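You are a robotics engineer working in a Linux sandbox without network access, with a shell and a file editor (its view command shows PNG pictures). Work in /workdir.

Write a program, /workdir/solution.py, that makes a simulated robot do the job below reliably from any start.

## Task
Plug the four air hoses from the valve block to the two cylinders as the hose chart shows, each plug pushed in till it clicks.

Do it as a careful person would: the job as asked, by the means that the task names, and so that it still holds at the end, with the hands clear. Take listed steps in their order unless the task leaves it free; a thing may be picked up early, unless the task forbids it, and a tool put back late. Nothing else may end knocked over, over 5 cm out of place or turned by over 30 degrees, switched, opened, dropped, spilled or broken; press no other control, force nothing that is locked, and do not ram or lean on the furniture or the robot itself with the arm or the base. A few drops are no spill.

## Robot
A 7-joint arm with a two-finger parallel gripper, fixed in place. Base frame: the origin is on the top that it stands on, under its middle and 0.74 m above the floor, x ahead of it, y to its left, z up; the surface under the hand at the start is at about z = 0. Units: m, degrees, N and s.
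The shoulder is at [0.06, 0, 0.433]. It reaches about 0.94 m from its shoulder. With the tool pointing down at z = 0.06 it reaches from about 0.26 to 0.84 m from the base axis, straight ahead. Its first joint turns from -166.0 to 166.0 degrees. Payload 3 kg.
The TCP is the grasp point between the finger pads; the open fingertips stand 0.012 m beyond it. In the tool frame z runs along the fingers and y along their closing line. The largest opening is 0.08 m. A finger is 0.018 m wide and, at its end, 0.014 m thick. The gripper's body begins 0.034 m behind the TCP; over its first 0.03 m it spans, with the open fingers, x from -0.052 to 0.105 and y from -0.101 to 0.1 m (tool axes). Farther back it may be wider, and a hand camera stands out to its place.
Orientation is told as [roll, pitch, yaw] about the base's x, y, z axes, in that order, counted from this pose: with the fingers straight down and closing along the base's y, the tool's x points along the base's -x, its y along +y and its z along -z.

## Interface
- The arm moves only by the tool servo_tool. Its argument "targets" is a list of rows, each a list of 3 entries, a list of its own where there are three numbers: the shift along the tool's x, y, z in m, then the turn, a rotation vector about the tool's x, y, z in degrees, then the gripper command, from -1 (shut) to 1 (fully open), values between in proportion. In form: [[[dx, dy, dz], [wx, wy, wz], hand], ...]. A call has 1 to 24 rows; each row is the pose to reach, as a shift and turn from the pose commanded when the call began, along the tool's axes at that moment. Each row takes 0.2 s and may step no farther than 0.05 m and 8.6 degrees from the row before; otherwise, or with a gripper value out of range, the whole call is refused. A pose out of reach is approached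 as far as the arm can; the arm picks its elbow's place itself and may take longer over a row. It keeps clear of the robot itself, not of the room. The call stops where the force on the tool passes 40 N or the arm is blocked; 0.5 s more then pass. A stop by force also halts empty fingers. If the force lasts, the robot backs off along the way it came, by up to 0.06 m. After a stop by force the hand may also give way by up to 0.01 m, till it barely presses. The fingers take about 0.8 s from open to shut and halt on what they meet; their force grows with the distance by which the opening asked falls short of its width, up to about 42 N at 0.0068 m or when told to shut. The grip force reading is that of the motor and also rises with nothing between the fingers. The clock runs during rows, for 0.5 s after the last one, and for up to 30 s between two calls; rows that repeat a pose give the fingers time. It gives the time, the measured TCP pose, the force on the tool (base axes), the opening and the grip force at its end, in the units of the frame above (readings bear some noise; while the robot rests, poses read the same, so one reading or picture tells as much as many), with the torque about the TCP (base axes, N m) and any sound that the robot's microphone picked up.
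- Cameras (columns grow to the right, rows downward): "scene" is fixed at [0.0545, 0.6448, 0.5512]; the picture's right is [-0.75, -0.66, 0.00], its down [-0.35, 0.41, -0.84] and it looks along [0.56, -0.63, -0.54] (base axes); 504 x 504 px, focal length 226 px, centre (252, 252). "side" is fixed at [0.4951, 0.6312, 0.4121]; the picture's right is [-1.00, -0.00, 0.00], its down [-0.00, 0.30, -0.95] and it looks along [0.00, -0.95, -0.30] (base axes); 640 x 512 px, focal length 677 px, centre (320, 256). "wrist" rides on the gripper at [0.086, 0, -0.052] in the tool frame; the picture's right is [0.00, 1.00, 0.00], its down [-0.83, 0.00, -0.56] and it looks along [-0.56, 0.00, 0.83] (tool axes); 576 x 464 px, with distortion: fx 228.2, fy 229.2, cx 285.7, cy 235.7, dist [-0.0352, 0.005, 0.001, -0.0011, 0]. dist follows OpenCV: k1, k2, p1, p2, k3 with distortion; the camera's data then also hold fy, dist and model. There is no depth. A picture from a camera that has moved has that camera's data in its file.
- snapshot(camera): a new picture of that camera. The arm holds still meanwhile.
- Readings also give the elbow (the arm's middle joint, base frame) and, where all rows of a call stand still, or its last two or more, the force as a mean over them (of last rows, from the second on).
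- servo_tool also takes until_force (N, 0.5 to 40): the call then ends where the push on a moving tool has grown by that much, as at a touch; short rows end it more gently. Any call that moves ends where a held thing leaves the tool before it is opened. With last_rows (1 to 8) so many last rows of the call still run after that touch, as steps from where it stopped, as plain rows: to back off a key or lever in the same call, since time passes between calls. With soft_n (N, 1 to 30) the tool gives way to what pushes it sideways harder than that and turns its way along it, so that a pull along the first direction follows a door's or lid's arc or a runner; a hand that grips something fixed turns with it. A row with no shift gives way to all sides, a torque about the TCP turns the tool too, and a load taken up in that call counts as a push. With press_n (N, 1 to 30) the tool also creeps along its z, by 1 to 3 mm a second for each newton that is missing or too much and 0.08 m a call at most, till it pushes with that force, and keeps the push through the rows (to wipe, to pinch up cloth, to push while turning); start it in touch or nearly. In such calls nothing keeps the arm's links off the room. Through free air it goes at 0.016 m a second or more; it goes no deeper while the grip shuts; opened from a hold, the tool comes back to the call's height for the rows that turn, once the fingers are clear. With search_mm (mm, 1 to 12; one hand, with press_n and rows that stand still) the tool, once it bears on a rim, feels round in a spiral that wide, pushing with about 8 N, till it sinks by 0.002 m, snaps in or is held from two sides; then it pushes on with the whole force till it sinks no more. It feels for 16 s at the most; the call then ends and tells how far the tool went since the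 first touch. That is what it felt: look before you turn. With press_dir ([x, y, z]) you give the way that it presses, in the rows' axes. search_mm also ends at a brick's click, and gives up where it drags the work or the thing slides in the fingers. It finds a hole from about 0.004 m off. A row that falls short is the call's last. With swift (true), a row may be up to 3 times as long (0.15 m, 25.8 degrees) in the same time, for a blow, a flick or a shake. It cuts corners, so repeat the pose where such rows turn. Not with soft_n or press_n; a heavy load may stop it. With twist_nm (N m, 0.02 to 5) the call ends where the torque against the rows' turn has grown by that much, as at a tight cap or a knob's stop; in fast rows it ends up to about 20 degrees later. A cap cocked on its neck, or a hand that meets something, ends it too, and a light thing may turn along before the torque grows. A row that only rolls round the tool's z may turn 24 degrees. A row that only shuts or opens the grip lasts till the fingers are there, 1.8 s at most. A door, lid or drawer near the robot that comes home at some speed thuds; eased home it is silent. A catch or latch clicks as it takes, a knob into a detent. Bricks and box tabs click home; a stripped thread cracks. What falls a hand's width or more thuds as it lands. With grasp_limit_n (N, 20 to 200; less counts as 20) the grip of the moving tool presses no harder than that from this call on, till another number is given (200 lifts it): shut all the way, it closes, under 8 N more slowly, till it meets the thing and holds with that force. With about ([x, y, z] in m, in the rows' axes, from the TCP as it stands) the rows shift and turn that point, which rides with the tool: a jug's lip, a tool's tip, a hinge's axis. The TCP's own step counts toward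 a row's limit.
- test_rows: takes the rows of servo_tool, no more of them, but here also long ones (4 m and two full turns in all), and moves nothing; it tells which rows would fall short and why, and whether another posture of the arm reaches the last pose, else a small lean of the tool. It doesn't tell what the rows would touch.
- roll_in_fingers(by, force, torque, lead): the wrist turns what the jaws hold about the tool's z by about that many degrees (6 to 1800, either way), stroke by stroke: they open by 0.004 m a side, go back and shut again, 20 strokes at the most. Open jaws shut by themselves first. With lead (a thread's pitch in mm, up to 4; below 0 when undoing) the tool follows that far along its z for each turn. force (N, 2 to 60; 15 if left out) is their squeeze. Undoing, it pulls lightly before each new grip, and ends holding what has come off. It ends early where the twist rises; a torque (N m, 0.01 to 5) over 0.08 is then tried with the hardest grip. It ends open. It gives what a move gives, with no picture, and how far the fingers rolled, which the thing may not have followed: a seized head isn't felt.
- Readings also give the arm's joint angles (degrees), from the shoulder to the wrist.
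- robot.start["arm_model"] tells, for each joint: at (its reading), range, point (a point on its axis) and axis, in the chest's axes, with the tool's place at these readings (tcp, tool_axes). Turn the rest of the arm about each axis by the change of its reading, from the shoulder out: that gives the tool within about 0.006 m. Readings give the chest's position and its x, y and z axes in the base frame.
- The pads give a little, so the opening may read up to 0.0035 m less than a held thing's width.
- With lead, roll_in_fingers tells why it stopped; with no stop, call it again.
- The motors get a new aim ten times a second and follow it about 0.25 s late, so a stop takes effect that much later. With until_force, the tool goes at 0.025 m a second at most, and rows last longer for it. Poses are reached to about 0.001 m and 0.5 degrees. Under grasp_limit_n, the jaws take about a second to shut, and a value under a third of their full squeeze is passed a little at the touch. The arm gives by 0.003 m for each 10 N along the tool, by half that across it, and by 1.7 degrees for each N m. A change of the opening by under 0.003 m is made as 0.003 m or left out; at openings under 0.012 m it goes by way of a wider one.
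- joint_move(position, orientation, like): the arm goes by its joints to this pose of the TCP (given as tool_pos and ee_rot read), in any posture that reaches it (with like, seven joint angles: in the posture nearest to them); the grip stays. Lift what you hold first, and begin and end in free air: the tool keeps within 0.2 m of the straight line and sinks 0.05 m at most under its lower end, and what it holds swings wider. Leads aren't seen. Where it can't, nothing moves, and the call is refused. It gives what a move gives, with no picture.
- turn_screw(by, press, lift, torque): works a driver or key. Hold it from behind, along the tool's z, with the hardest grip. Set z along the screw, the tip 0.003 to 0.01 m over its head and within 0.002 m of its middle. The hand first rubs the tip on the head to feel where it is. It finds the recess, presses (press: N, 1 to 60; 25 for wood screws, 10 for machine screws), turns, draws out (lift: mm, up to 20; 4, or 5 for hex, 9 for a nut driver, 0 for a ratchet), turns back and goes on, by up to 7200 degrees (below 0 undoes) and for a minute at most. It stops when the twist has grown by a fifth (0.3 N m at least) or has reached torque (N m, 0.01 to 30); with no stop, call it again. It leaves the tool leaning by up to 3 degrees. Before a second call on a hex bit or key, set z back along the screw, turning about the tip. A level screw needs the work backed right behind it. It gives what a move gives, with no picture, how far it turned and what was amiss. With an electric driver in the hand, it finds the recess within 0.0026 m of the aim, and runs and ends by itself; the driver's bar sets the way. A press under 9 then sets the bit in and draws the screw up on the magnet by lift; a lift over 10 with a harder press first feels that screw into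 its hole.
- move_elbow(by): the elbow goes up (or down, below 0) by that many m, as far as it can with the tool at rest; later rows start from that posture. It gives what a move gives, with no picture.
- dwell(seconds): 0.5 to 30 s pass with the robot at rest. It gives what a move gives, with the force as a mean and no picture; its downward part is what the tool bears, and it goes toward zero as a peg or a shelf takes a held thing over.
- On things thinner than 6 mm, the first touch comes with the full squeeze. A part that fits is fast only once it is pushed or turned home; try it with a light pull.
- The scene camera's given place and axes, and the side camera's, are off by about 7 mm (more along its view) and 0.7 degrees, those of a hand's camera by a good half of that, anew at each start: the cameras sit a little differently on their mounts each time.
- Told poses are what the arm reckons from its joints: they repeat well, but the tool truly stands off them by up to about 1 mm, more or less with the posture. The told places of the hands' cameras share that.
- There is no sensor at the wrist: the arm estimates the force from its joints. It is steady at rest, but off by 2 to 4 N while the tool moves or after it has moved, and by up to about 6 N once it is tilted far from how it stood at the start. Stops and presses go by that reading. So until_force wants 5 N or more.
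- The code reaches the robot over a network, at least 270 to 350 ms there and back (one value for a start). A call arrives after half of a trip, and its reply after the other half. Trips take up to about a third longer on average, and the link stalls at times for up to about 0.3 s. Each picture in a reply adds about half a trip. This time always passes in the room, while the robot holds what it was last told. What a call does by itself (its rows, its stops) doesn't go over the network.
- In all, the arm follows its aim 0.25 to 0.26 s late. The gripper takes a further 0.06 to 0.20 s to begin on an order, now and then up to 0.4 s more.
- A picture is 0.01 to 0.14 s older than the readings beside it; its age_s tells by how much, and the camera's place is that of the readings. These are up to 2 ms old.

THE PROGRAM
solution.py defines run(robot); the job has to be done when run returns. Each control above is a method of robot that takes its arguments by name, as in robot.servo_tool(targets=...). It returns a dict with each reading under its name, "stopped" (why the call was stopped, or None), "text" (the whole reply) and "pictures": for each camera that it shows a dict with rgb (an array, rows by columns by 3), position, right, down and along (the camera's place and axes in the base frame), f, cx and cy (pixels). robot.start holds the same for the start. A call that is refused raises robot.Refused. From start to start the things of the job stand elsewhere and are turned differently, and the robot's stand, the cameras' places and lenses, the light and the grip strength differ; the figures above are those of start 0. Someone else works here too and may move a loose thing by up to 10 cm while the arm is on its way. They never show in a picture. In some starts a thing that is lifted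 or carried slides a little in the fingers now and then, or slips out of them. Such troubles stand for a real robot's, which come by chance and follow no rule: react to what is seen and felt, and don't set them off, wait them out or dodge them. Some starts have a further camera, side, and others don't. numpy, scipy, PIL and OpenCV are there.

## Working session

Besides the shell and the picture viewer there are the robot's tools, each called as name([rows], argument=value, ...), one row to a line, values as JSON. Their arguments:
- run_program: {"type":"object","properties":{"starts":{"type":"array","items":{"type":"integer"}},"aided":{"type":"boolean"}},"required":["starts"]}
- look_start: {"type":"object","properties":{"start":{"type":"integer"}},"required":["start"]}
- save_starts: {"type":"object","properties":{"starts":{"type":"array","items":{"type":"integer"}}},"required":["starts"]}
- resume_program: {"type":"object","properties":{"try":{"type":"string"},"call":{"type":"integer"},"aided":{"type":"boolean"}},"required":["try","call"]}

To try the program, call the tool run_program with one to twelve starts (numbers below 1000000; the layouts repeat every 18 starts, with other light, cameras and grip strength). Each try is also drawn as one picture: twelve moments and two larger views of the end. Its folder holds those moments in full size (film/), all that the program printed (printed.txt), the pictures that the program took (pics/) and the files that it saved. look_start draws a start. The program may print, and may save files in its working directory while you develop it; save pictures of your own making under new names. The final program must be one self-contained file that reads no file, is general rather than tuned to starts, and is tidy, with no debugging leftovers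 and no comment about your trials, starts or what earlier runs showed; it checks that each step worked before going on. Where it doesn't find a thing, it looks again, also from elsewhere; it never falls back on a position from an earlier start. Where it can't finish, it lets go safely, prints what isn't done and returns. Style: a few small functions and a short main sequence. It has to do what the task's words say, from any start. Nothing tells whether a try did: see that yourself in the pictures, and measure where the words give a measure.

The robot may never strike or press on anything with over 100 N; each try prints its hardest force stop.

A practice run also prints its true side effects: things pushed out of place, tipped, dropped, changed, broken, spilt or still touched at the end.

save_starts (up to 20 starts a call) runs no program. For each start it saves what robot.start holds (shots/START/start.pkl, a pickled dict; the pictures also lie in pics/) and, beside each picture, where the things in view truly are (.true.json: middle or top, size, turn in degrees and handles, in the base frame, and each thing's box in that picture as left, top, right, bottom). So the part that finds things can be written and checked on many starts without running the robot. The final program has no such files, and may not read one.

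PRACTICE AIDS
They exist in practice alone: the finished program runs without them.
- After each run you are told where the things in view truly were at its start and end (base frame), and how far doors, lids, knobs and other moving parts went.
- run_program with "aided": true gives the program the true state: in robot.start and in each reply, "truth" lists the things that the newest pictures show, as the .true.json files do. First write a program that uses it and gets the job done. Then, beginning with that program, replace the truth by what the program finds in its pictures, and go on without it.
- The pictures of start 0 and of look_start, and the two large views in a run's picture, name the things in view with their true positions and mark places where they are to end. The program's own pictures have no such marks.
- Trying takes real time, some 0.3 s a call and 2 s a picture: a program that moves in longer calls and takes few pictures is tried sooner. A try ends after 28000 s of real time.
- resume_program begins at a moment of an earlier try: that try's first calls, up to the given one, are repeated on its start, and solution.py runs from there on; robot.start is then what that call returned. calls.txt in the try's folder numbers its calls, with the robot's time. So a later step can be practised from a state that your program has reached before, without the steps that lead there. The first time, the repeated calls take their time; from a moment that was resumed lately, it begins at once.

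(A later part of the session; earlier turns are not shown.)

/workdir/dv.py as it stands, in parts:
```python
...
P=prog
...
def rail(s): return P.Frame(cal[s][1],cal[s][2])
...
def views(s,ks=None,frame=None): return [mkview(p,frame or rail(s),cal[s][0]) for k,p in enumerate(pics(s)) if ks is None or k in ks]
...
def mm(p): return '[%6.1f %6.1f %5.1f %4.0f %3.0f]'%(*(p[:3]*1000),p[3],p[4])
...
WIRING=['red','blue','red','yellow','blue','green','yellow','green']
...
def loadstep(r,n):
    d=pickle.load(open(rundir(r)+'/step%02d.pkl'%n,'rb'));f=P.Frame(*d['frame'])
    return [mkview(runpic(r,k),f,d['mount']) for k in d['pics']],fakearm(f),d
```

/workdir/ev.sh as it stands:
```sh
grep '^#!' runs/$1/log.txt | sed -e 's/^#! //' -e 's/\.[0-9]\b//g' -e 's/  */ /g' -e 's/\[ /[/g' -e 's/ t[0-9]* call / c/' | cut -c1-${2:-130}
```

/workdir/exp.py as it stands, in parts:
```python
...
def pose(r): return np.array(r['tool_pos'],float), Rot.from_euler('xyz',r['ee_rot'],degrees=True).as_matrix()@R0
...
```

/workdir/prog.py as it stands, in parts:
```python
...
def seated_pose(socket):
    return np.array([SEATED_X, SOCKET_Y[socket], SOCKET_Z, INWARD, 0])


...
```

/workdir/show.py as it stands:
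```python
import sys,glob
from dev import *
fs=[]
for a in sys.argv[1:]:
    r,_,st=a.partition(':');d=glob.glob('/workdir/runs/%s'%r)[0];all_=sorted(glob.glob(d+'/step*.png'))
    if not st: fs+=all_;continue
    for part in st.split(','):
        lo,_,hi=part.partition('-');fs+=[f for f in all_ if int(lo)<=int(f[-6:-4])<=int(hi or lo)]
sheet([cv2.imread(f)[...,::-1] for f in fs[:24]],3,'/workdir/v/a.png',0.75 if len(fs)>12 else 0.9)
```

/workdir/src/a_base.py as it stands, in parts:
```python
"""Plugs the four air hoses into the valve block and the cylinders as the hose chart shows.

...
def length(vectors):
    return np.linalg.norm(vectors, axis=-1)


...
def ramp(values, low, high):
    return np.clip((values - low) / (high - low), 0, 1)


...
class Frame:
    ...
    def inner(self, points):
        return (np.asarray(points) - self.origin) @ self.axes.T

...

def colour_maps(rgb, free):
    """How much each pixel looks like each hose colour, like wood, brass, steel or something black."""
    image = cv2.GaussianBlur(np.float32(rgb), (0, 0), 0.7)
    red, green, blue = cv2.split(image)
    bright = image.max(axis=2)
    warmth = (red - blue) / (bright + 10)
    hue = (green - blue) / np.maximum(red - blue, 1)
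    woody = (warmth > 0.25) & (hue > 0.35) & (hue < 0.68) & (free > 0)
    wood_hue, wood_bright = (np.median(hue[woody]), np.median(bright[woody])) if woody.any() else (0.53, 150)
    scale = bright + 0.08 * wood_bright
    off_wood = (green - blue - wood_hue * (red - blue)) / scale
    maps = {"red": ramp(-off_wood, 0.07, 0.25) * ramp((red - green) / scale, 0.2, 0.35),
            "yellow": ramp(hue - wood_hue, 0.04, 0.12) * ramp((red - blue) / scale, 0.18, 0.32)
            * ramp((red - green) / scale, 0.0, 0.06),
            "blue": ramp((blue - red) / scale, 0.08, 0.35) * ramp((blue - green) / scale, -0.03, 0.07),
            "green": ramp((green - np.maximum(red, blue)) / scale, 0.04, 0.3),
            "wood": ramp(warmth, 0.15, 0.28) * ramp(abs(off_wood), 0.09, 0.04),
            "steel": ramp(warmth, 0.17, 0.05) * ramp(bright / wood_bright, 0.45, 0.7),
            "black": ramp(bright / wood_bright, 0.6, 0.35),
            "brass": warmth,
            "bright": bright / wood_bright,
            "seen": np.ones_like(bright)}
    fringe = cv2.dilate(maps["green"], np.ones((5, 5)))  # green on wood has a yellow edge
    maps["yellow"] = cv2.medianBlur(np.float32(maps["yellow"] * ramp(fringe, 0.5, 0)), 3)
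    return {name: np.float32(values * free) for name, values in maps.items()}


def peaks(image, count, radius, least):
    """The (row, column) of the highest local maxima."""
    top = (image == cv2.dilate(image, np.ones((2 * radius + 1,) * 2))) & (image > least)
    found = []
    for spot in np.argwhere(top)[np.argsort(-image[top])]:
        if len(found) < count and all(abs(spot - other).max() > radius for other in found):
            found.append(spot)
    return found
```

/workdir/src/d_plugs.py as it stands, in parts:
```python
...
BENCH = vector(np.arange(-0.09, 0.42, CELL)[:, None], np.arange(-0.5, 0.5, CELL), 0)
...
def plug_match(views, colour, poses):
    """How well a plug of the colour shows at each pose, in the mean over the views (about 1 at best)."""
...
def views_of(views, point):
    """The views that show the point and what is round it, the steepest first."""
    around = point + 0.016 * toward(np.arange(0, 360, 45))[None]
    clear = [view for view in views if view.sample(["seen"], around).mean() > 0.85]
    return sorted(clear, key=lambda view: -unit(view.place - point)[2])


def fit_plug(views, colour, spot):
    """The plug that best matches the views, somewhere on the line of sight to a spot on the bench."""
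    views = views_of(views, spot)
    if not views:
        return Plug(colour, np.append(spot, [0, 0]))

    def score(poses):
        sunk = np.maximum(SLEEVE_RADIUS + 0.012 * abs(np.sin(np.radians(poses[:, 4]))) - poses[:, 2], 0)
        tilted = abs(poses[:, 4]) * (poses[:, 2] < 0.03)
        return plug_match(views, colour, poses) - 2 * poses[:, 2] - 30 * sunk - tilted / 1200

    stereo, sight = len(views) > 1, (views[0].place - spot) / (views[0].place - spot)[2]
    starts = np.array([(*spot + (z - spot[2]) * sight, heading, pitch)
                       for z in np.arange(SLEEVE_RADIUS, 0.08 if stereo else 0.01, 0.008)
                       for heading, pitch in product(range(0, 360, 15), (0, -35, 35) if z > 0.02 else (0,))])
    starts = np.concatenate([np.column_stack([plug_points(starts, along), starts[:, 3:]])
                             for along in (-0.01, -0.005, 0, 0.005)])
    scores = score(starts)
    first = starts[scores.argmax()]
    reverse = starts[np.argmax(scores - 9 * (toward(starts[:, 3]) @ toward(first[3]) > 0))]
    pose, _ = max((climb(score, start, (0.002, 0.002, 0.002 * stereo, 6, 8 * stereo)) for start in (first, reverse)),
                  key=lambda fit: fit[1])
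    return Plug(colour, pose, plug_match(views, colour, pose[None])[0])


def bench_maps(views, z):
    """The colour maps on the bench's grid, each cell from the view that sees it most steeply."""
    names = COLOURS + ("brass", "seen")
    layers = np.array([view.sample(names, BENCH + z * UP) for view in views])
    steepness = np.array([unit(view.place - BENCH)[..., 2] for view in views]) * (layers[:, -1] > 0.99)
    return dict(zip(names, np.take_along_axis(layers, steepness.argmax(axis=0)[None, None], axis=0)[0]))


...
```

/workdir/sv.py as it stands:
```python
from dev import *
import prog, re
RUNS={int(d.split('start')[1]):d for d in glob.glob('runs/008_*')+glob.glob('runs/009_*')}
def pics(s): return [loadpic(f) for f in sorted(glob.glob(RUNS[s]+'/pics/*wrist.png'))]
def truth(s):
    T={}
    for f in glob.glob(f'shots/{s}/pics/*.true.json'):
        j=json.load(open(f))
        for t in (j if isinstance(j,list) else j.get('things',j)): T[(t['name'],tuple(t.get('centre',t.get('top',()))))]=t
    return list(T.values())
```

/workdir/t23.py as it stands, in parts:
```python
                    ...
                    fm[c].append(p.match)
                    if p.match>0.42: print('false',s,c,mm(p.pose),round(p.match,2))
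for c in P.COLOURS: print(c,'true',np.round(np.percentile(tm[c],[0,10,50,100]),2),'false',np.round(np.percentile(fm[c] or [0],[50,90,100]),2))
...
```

```bash
cd /workdir && python3 - <<'E'
p='src/a_base.py';s=open(p).read()
a=s.index('def colour_maps');b=s.index('def peaks')
s=s[:a]+'''def typical(values, where, default):
    return np.median(values[where]) if np.sum(where) > 50 else default


def colour_maps(rgb, free):
    """How much each pixel looks like each hose colour, like wood, brass, steel or something black."""
    image = cv2.GaussianBlur(np.float32(rgb), (0, 0), 0.7)
    red, green, blue = cv2.split(image)
    bright = image.max(axis=2)
    warmth = (red - blue) / (bright + 10)
    hue = (green - blue) / np.maximum(red - blue, 1)
    woody = (warmth > 0.25) & (hue > 0.35) & (hue < 0.68) & (free > 0)
    wood_hue, wood_bright = typical(hue, woody, 0.53), typical(bright, woody, 150)
    scale = bright + 0.08 * wood_bright
    off_wood = (green - blue - wood_hue * (red - blue)) / scale
    maps = {"red": ramp(-off_wood, 0.07, 0.25) * ramp((red - green) / scale, 0.2, 0.35),
            "blue": ramp((blue - red) / scale, 0.08, 0.35) * ramp((blue - green) / scale, -0.03, 0.07),
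            "green": ramp((green - np.maximum(red, blue)) / scale, 0.04, 0.3),
            "wood": ramp(warmth, 0.15, 0.28) * ramp(abs(off_wood), 0.09, 0.04),
            "steel": ramp(warmth, 0.17, 0.05) * ramp(bright / wood_bright, 0.45, 0.7),
            "black": ramp(bright / wood_bright, 0.6, 0.35),
            "brass": warmth,
            "bright": bright / wood_bright,
            "seen": np.ones_like(bright)}
    fringe = cv2.dilate(maps["green"], np.ones((5, 5)))  # green on wood has a yellow edge
    warm = ramp((red - blue) / scale, 0.18, 0.32) * ramp((red - green) / scale, 0, 0.06) * ramp(fringe, 0.5, 0)
    yellowness = cv2.medianBlur(np.float32((hue - wood_hue) * warm), 3)
    full = typical(yellowness, cv2.erode(yellowness * free, np.ones((3, 3))) > 0.08, 0.16)
    maps["yellow"] = ramp(yellowness / full, 0.3, 0.85)
    return {name: np.float32(values * free) for name, values in maps.items()}


'''+s[b:]
open(p,'w').write(s)
p='src/d_plugs.py';s=open(p).read()
s=s.replace('''        return plug_match(views, colour, poses) - 2 * poses[:, 2] - 30 * sunk - tilted / 1200
''','''        return plug_match(views, colour, poses) - 30 * sunk - blur * (2 * poses[:, 2] + tilted / 1200)
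''').replace('''    stereo, sight = len(views) > 1, (views[0].place - spot) / (views[0].place - spot)[2]
''','''    stereo, sight = len(views) > 1, (views[0].place - spot) / (views[0].place - spot)[2]
    blur = (length(views[0].place - spot) / 0.18) ** 2  # the farther the camera, the more a plug is taken to lie flat
''')
open(p,'w').write(s)
E
python3 build.py && sed -i 's/p.match>0.42/p.match>0.55/' t23.py && python3 t23.py
```

```text
false 6 yellow [  13.7 -170.2   8.0   78   0] 0.6
missed 8 green [  13.9  185.2  57.8  180  48]
false 10 yellow [  62.0  117.9   8.0  255   0] 0.57
false 10 green [  49.6   47.3   8.0  274   0] 0.57
false 16 yellow [  52.0  -38.8   8.0   76   0] 0.56
red true [0.95 1.01 1.12 1.23] false [0.26 0.31 0.45]
yellow true [0.77 0.92 1.06 1.2 ] false [0.44 0.51 0.6 ]
blue true [1.04 1.15 1.22 1.32] false [0.24 0.29 0.43]
green true [1.04 1.13 1.26 1.35] false [0.26 0.41 0.57]
[0.8 1.7 0.3 1.6 1. ] 43.540215253829956
```

```bash
cd /workdir && sed -i 's/blur \* (2 \* poses\[:, 2\] + tilted/blur * (2 * np.minimum(poses[:, 2], 0.025) + tilted/' src/d_plugs.py && python3 build.py && python3 t23.py && cat > t24.py <<'E'
from dv import *
import sys
runs=sorted(glob.glob('runs/%s*'%sys.argv[1]));H=[];N=[]
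for d in runs:
    r=d[5:];out=[]
    for f in sorted(glob.glob(d+'/step*.pkl'))[::int(sys.argv[2])]:
        n=int(f[-6:-4]);V,arm,st=loadstep(r,n);maps=P.bench_maps(V,0.006)
        for k in range(8):
            gaps=np.arange(-0.004,0.02,0.001);poses=P.seated_pose(k)+gaps[:,None]*[1,0,0,0,0];W=P.views_of(V,poses[0,:3])
            if not W: continue
            m=P.plug_match(W,WIRING[k],poses);(H if k in st['clicked'] else N).append((m.max(),gaps[m.argmax()],r[-5:],n,k))
        for c in P.COLOURS:
            need=sum(WIRING[k]==c and k not in st['clicked'] for k in range(8))
            if not need: continue
            layer=maps[c];thick=cv2.GaussianBlur(layer,(0,0),2.2)-cv2.GaussianBlur(layer,(0,0),7)
            fits=sorted([P.fit_plug(V,c,P.BENCH[a,b]+0.008*P.UP) for a,b in P.peaks(thick*np.where(P.BENCH[...,0]>0,1,0.5),7,7,0.15)],key=lambda p:-p.match)
            found=[]
            for p in fits:
                if all(P.length(p.pose[:3]-q.pose[:3])>0.02 for q in found) and all(P.length(p.pose[:3]-P.seated_pose(k)[:3])>0.06 for k in st['clicked'] if WIRING[k]==c): found.append(p)
            for i,p in enumerate(found[:need+1]):
                if (i<need and p.match<0.8) or (i==need and p.match>0.6): print(r[-5:],n,c,'taken' if i<need else 'extra',mm(p.pose),'%.2f'%p.match)
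print('home',sorted((round(a,2),round(b,3),*c) for a,b,*c in H)[:8],np.percentile([h[1] for h in H],[0,5,50,95,100]))
print('empty',sorted((round(a,2),round(b,3),*c) for a,b,*c in N)[-6:])
E
time python3 t24.py 013 2
```

```text
false 6 yellow [  13.7 -170.2   8.0   78   0] 0.6
false 10 yellow [  62.0  117.9   8.0  255   0] 0.57
false 10 green [  49.6   47.3   8.0  274   0] 0.57
false 13 blue [ 155.8  260.9  55.5   90  -4] 0.7
false 16 yellow [  52.0  -38.8   8.0   76   0] 0.56
false 16 blue [ 221.2  232.1  52.0   90  -1] 0.61
red true [0.95 1.01 1.12 1.23] false [0.26 0.36 0.45]
yellow true [0.77 0.92 1.06 1.2 ] false [0.44 0.51 0.6 ]
blue true [1.04 1.15 1.22 1.32] false [0.25 0.3  0.7 ]
green true [1.01 1.12 1.26 1.35] false [0.26 0.41 0.57]
[0.8 1.7 0.3 1.6 1. ] 44.0945360660553
18002 3 yellow extra [ 134.5  116.1  36.4   80   9] 0.63
18002 9 yellow extra [ 106.5 -171.1   8.0  262   0] 0.62
18002 11 yellow taken [ 133.8  138.6   8.0   87   0] 0.71
18003 5 yellow extra [ 117.9  292.0   8.9   75  -4] 0.69
18003 11 yellow extra [  -2.1  164.4   8.0  182   0] 0.86
18003 11 blue taken [ 260.4 -131.1   8.0  254   0] 0.33
18003 11 green taken [ 172.0  104.0   8.0    0   0] 0.00
18003 13 yellow taken [  27.1  115.4  57.4  233  42] 0.69
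18003 13 yellow extra [ 150.8   42.0  15.6  108   0] 0.62
18003 15 yellow taken [  25.8  117.3  54.8  233  42] 0.70
18003 17 yellow taken [ 139.6   24.8  18.3  108   0] 0.56
18005 13 yellow taken [ 197.8  248.7   8.1   72   0] 0.79
18005 13 yellow extra [ 195.2  227.7   9.4   93   6] 0.61
18005 17 yellow taken [ 112.1 -174.5   8.0  256   0] 0.61
18005 23 yellow taken [ -20.5   91.8   8.0   98   0] 0.78
18005 25 yellow taken [  81.7  -37.1  39.2  322 -16] 0.52
18006 7 yellow extra [ 155.8   25.5   8.0   74   0] 0.62
18006 11 yellow extra [ 159.1   65.8   8.5   62  -2] 0.60
18009 1 green extra [  53.9  -79.8  54.2  252  -8] 0.70
18009 17 yellow extra [ 139.6  239.8  30.0  298 -32] 0.65
18011 5 yellow extra [  77.3   73.0   8.0   81   0] 0.64
home [(np.float64(0.74), np.float64(0.001), '18003', 17, 3), (np.float64(0.75), np.float64(0.002), '18003', 11, 3), (np.float64(0.83), np.float64(0.002), '18000', 17, 3), (np.float64(0.85), np.float64(0.001), '18000', 19, 6), (np.float64(0.86), np.float64(0.002), '18000', 19, 3), (np.float64(0.89), np.float64(0.002), '18003', 15, 3), (np.float64(0.91), np.float64(0.001), '18005', 25, 3), (np.float64(0.91), np.float64(0.002), '18000', 5, 1)] [0.001 0.001 0.002 0.003 0.003]
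empty [(np.float64(0.17), np.float64(0.0), '18005', 1, 3), (np.float64(0.9), np.float64(0.008), '18007', 13, 1), (np.float64(0.98), np.float64(0.002), '18003', 11, 6), (np.float64(1.02), np.float64(0.002), '18003', 15, 6), (np.float64(1.06), np.float64(0.001), '18003', 17, 6), (np.float64(1.08), np.float64(0.001), '18003', 13, 6)]
real	2m41.482s
user	2m45.388s
sys	0m2.402s
```

```bash
cd /workdir && grep -n "blur \*\|yellowness" src/*.py | cut -c1-150; for r in 18000 18007; do echo == $r; bash ev.sh 013_start$r 140; done
```

```text
src/a_base.py:200:    yellowness = cv2.medianBlur(np.float32((hue - wood_hue) * warm), 3)
src/a_base.py:201:    full = typical(yellowness, cv2.erode(yellowness * free, np.ones((3, 3))) > 0.08, 0.16)
src/a_base.py:202:    maps["yellow"] = ramp(yellowness / full, 0.3, 0.85)
src/d_plugs.py:87:        return plug_match(views, colour, poses) - 30 * sunk - blur * (2 * np.minimum(poses[:, 2], 0.025) + tilted / 1200)
== 18000
1 c25 rR rR ym ym bR bm gR gR | g7 sides30 0 [124 303 8 94 0] -> IN
2 c47 rR rR ym yS bR bm gR gH | g5 sides15 0 [138 -131 8 250 0] -> IN
3 c69 rR rR ym yS bR bm gH gH | b1 sides15 0 [131 -280 8 282 0] -> IN
4 c91 rR rR ym yS bH bR gH gH | b4 sides30 0 [87 183 8 123 0] -> IN
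 STOP [83 20 78 180 30] [193. 134. 69.] in row 8: the force on the tool passed its limit at 
 carry failed w 17
5 c119 rR rR ym yS bH bS gH gH | b4 sides15 0 [93 183 17 119 10] -> IN
 push failed
 STOP [94 182 25 120 15] [92. 183. 36.] in row 5: the force on the tool changed by as much a
6 c160 rR rR ym yS bH bS gH gH | b4 hose5 0 [120 156 3 169 0] -> [130 109 3 85 0]
7 c180 rR rR ym yS bH bR gH gH | b4 sides30 0 [123 157 8 73 0] -> IN
 STOP [83 20 78 180 30] [187. 133. 69.] in row 6: the force on the tool passed its limit at 
 carry failed w 16
8 c208 rR rR ym yS bH bR gH gH | b4 sides15 0 [123 159 8 75 0] -> IN
 STOP [80 20 78 180 15] [186. 134. 69.] in row 6: the force on the tool passed its limit at 
 carry failed w 17
9 c236 rR rR ym yS bH bR gH gH | b4 sides15 0 [123 159 8 77 0] -> IN
 STOP [80 20 78 180 15] [186. 134. 70.] in row 6: the force on the tool passed its limit at 
 carry failed w 17
10 c264 rR rR ym yS bH bm gH gH | b4 sides15 0 [122 161 8 77 0] -> IN
 STOP [80 20 78 180 15] [186. 135. 69.] in row 6: the force on the tool passed its limit at 
 carry failed w 17
11 c292 rR rR ym yS bH bm gH gH | b4 sides15 0 [122 162 8 78 0] -> IN
 STOP [80 20 78 180 15] [186. 135. 69.] in row 6: the force on the tool passed its limit at 
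 carry failed w 17
12 c320 rR rR ym yS bH bm gH gH | b4 hose5 0 [136 118 3 138 0] -> [160 149 3 85 0]
13 c340 rR rR ym yS bH bm gH gH | b4 sides15 0 [167 191 9 46 0] -> IN
14 c363 rR rR ym yS bH bH gH gH | y3 ends30 -90 [93 -222 8 278 0] -> [225 -260 8 292 0]
15 c383 rm rR yR ym bH bH gH gH | y3 sides15 0 [224 -259 8 291 0] -> [210 -300 8 290 0]
16 c403 rR rR yR ym bH bH gH gH | y3 sides15 0 [209 -298 8 291 0] -> IN
17 c425 rR rR yH yR bH bH gH gH | y6 sides30 0 [50 142 8 170 0] -> IN
 STOP [54 142 78 172 30] [54. 143. 78.] in row 4: the held thing left the tool; the commande
 carry failed w 0
18 c448 rR rR yH yR bH bH gH gH | y6 sides30 0 [44 146 7 172 0] -> IN
19 c470 rR rR yH yH bH bH gH gH | r2 sides15 0 [248 235 8 84 0] -> IN
20 c492 rR rH yH yH bH bH gH gH | r0 sides15 0 [203 -275 8 224 0] -> IN
steps 20 calls 514 real 1348 s
== 18007
1 c24 rm rS ym yS bR bR gS gR | r0 ends30 -90 [48 -94 8 255 0] -> [195 -220 8 281 0]
2 c44 rR rm ym ym bR bR gS gm | y6 ends35 90 [20 258 12 86 7] -> [240 340 8 75 0]
3 c64 rR rm yR yR bR bR gS gm | y3 sides15 0 [113 -72 8 258 0] -> IN
4 c86 rR rm yH yR bR bR gS gm | y6 sides15 0 [236 308 8 74 0] -> IN
5 c108 rR rm yH yH bR bR gS gS | b1 sides15 0 [216 -99 8 280 0] -> IN
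6 c130 rR rm yH yH bH bR gS gS | b4 sides15 0 [168 205 8 101 0] -> IN
7 c152 rR rm yH yH bH bH gS gS | r2 ends30 90 [97 200 8 98 0] -> [210 220 8 88 0]
8 c172 rR rR yH yH bH bH gS gS | g7 ends30 90 [131 130 8 83 0] -> [225 380 8 77 0]
 STOP [233 381 78 167 30] [148. 204. 70.] in row 5: the force on the tool passed its limit at 
 carry failed w 29
9 c198 rR rR yH yH bH bH gm gR | g7 sides30 0 [136 201 8 78 0] -> IN
10 c221 rR rR yH yH bH bH gS gH | g5 sides15 0 [117 -131 8 250 0] -> IN
 STOP [118 -130 15 250 15] [115. -131. 23.] in row 6: the force on the tool changed by as much a
 take failed
11 c242 rR rR yH yH bH bH gS gH | g5 sides15 0 [122 -131 8 249 0] -> IN
 STOP [122 -131 15 248 15] [120. -132. 19.] in row 5: the force on the tool changed by as much a
 take failed
12 c263 rR rR yH yH bH bH gS gH | g5 hose5 -180 [146 -74 3 259 0] -> [234 43 3 275 0]
 STOP [234 43 45 95 5] [189. -3. 48.] in row 6: the force on the tool passed its limit at 
 carry failed w 4
 STOP [188 -3 13 87 4] [187. -5. 18.] in row 5: the force on the tool changed by as much a
 STOP [190 -140 250 180 18] [168. -6. 96.] in row 3: the force on the tool passed its limit at 
 STOP [240 10 250 180 18] [150. -6. 111.] in row 3: the force on the tool passed its limit at 
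 STOP [226 142 230 180 18] [140. -0. 125.] in row 4: the force on the tool passed its limit at 
 STOP [300 -200 220 210 25] [148. -33. 131.] in row 5: the force on the tool passed its limit at 
13 c289 rR rR yH yH bR bH gS gH | b1 sides15 0 [25 -132 38 184 8] -> IN
 HEARD pop [46 -132 46 180 15]
14 c309 rR rR yH yH bH bH gS gH | g5 hose5 0 [192 16 3 259 0] -> [217 10 3 275 0]
15 c329 rR rR yH yH bH bH gm gH | g5 ends30 -90 [201 -73 8 252 0] -> [240 0 8 275 0]
16 c349 rR rS yH yH bH bH gR gH | g5 sides15 0 [240 -2 8 248 0] -> IN
17 c371 rR rR yH yH bH bH gH gH | r2 sides15 0 [213 225 8 81 0] -> IN
18 c393 rR rH yH yH bH bH gH gH | r0 sides15 0 [172 -288 8 219 0] -> IN
steps 18 calls 415 real 976 s
```

```bash
cd /workdir && python3 show.py 013_start18000:8-19 013_start18007:6-17
```

```text
(no output)
```

View /workdir/v/a.png

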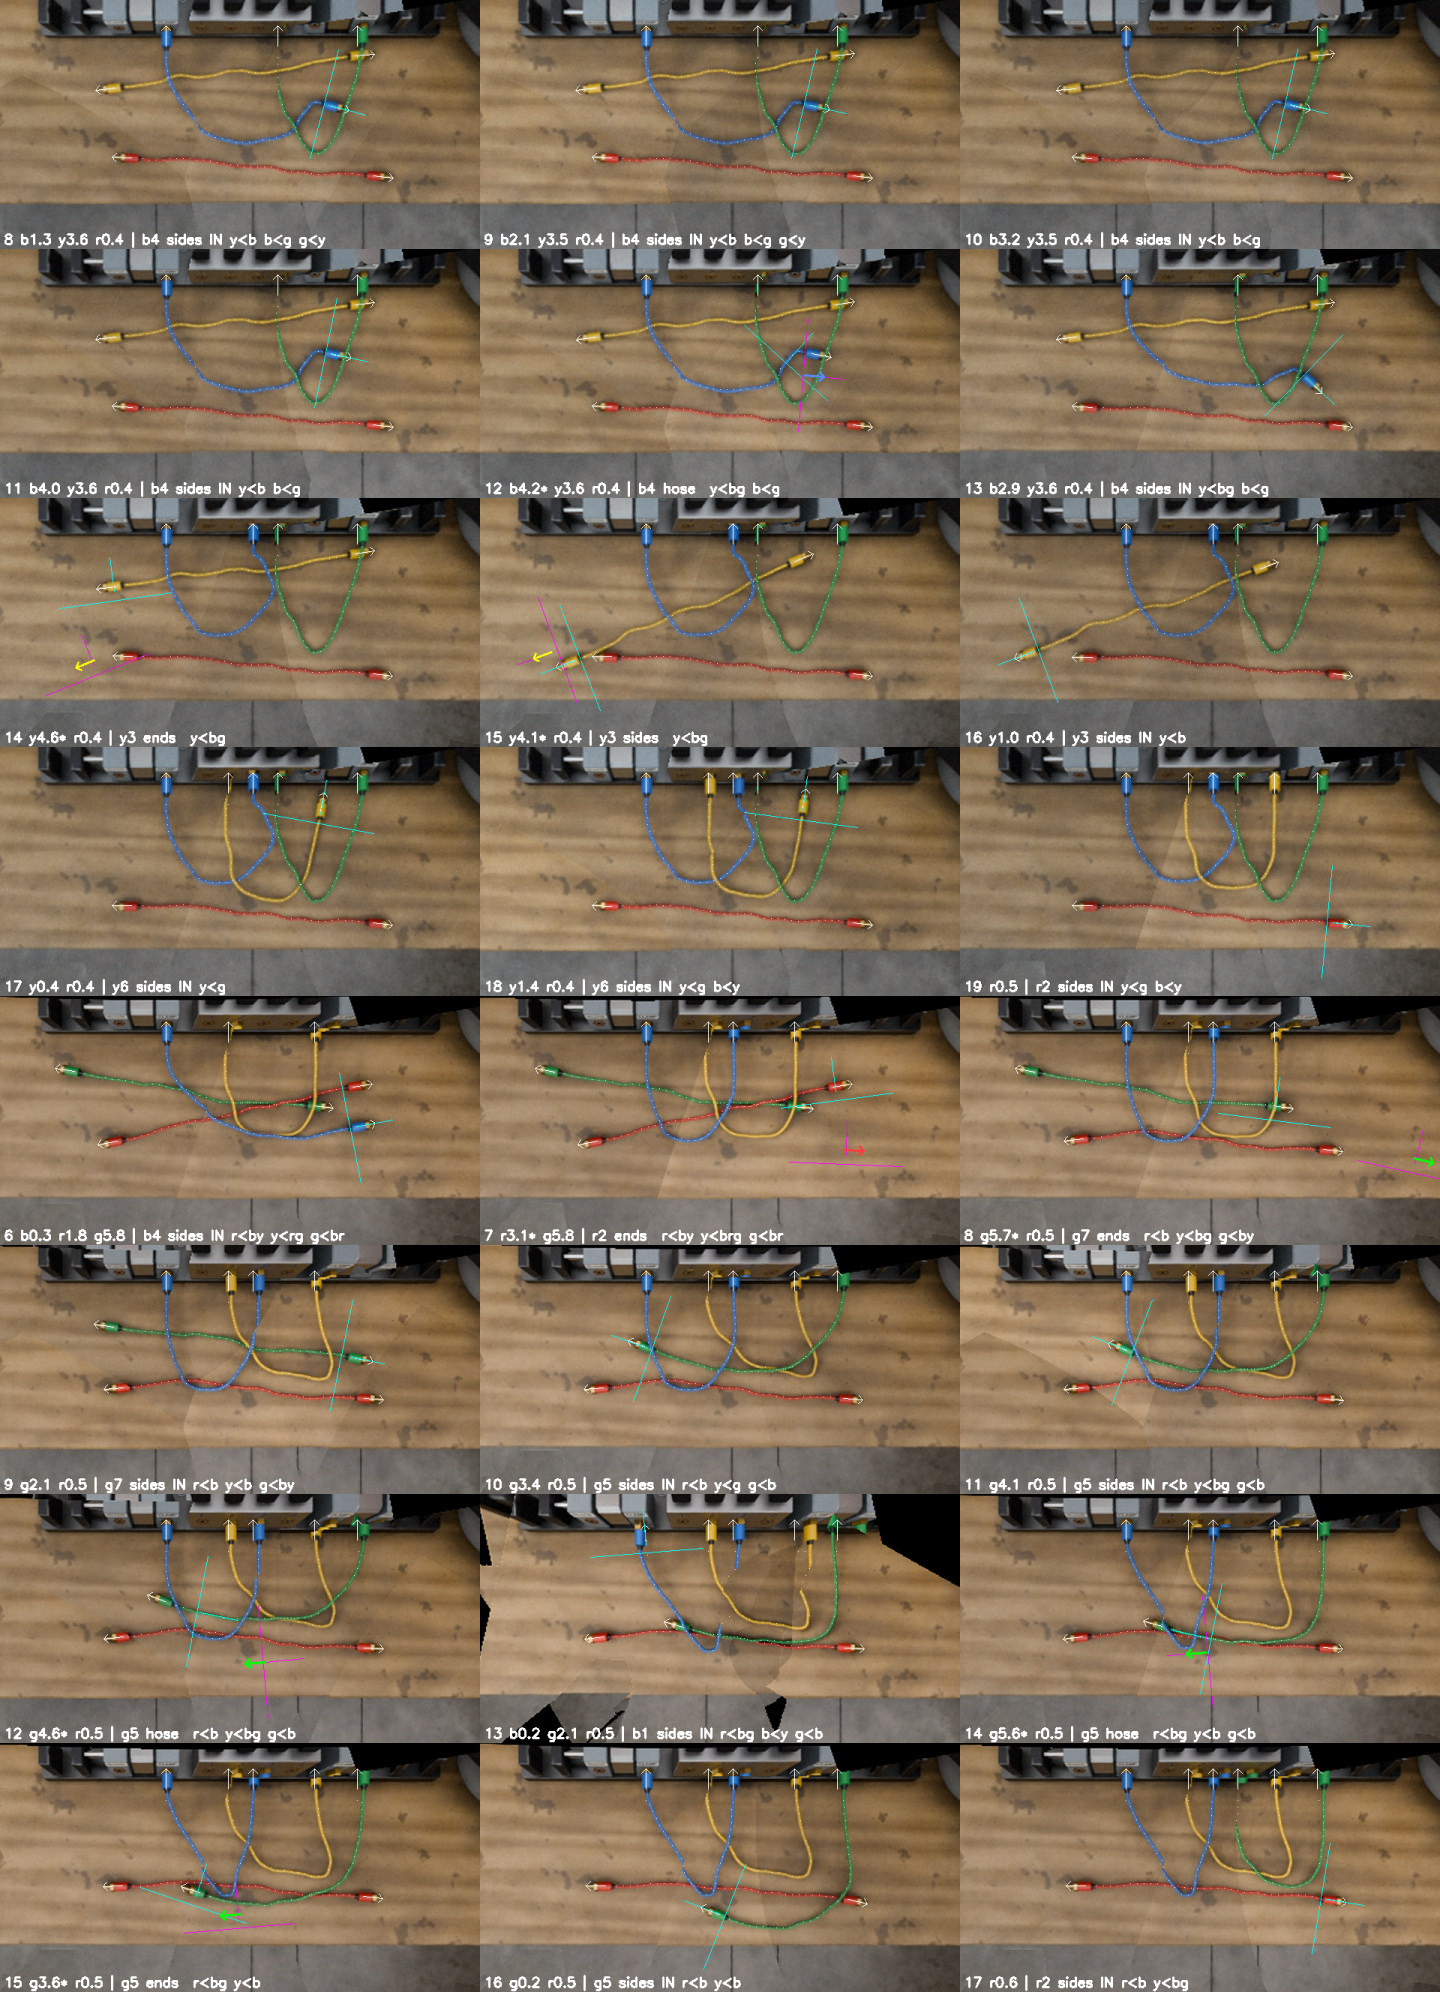

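```bash
cd /workdir && cat > t25.py <<'E'
from dv import *
for s in (0,1,4,8,11,13):
    if s not in RUNS: continue
    f=rail(s)
    print(s,[(t['name'],np.round(f.inner(t.get('centre',t.get('top'))),2).tolist(),np.round(t.get('size',0),2).tolist()) for t in truth(s) if 'hose' not in t['name'].replace('hose chart','') and 'socket' not in t['name'] and 'port' not in t['name']][:9])
E
python3 t25.py | cut -c1-900
```

```text
1 []
4 []
8 []
11 []
13 [('hose chart', [-0.24, -0.03, 0.13], [0.42, 0.19, 0.26])]
```

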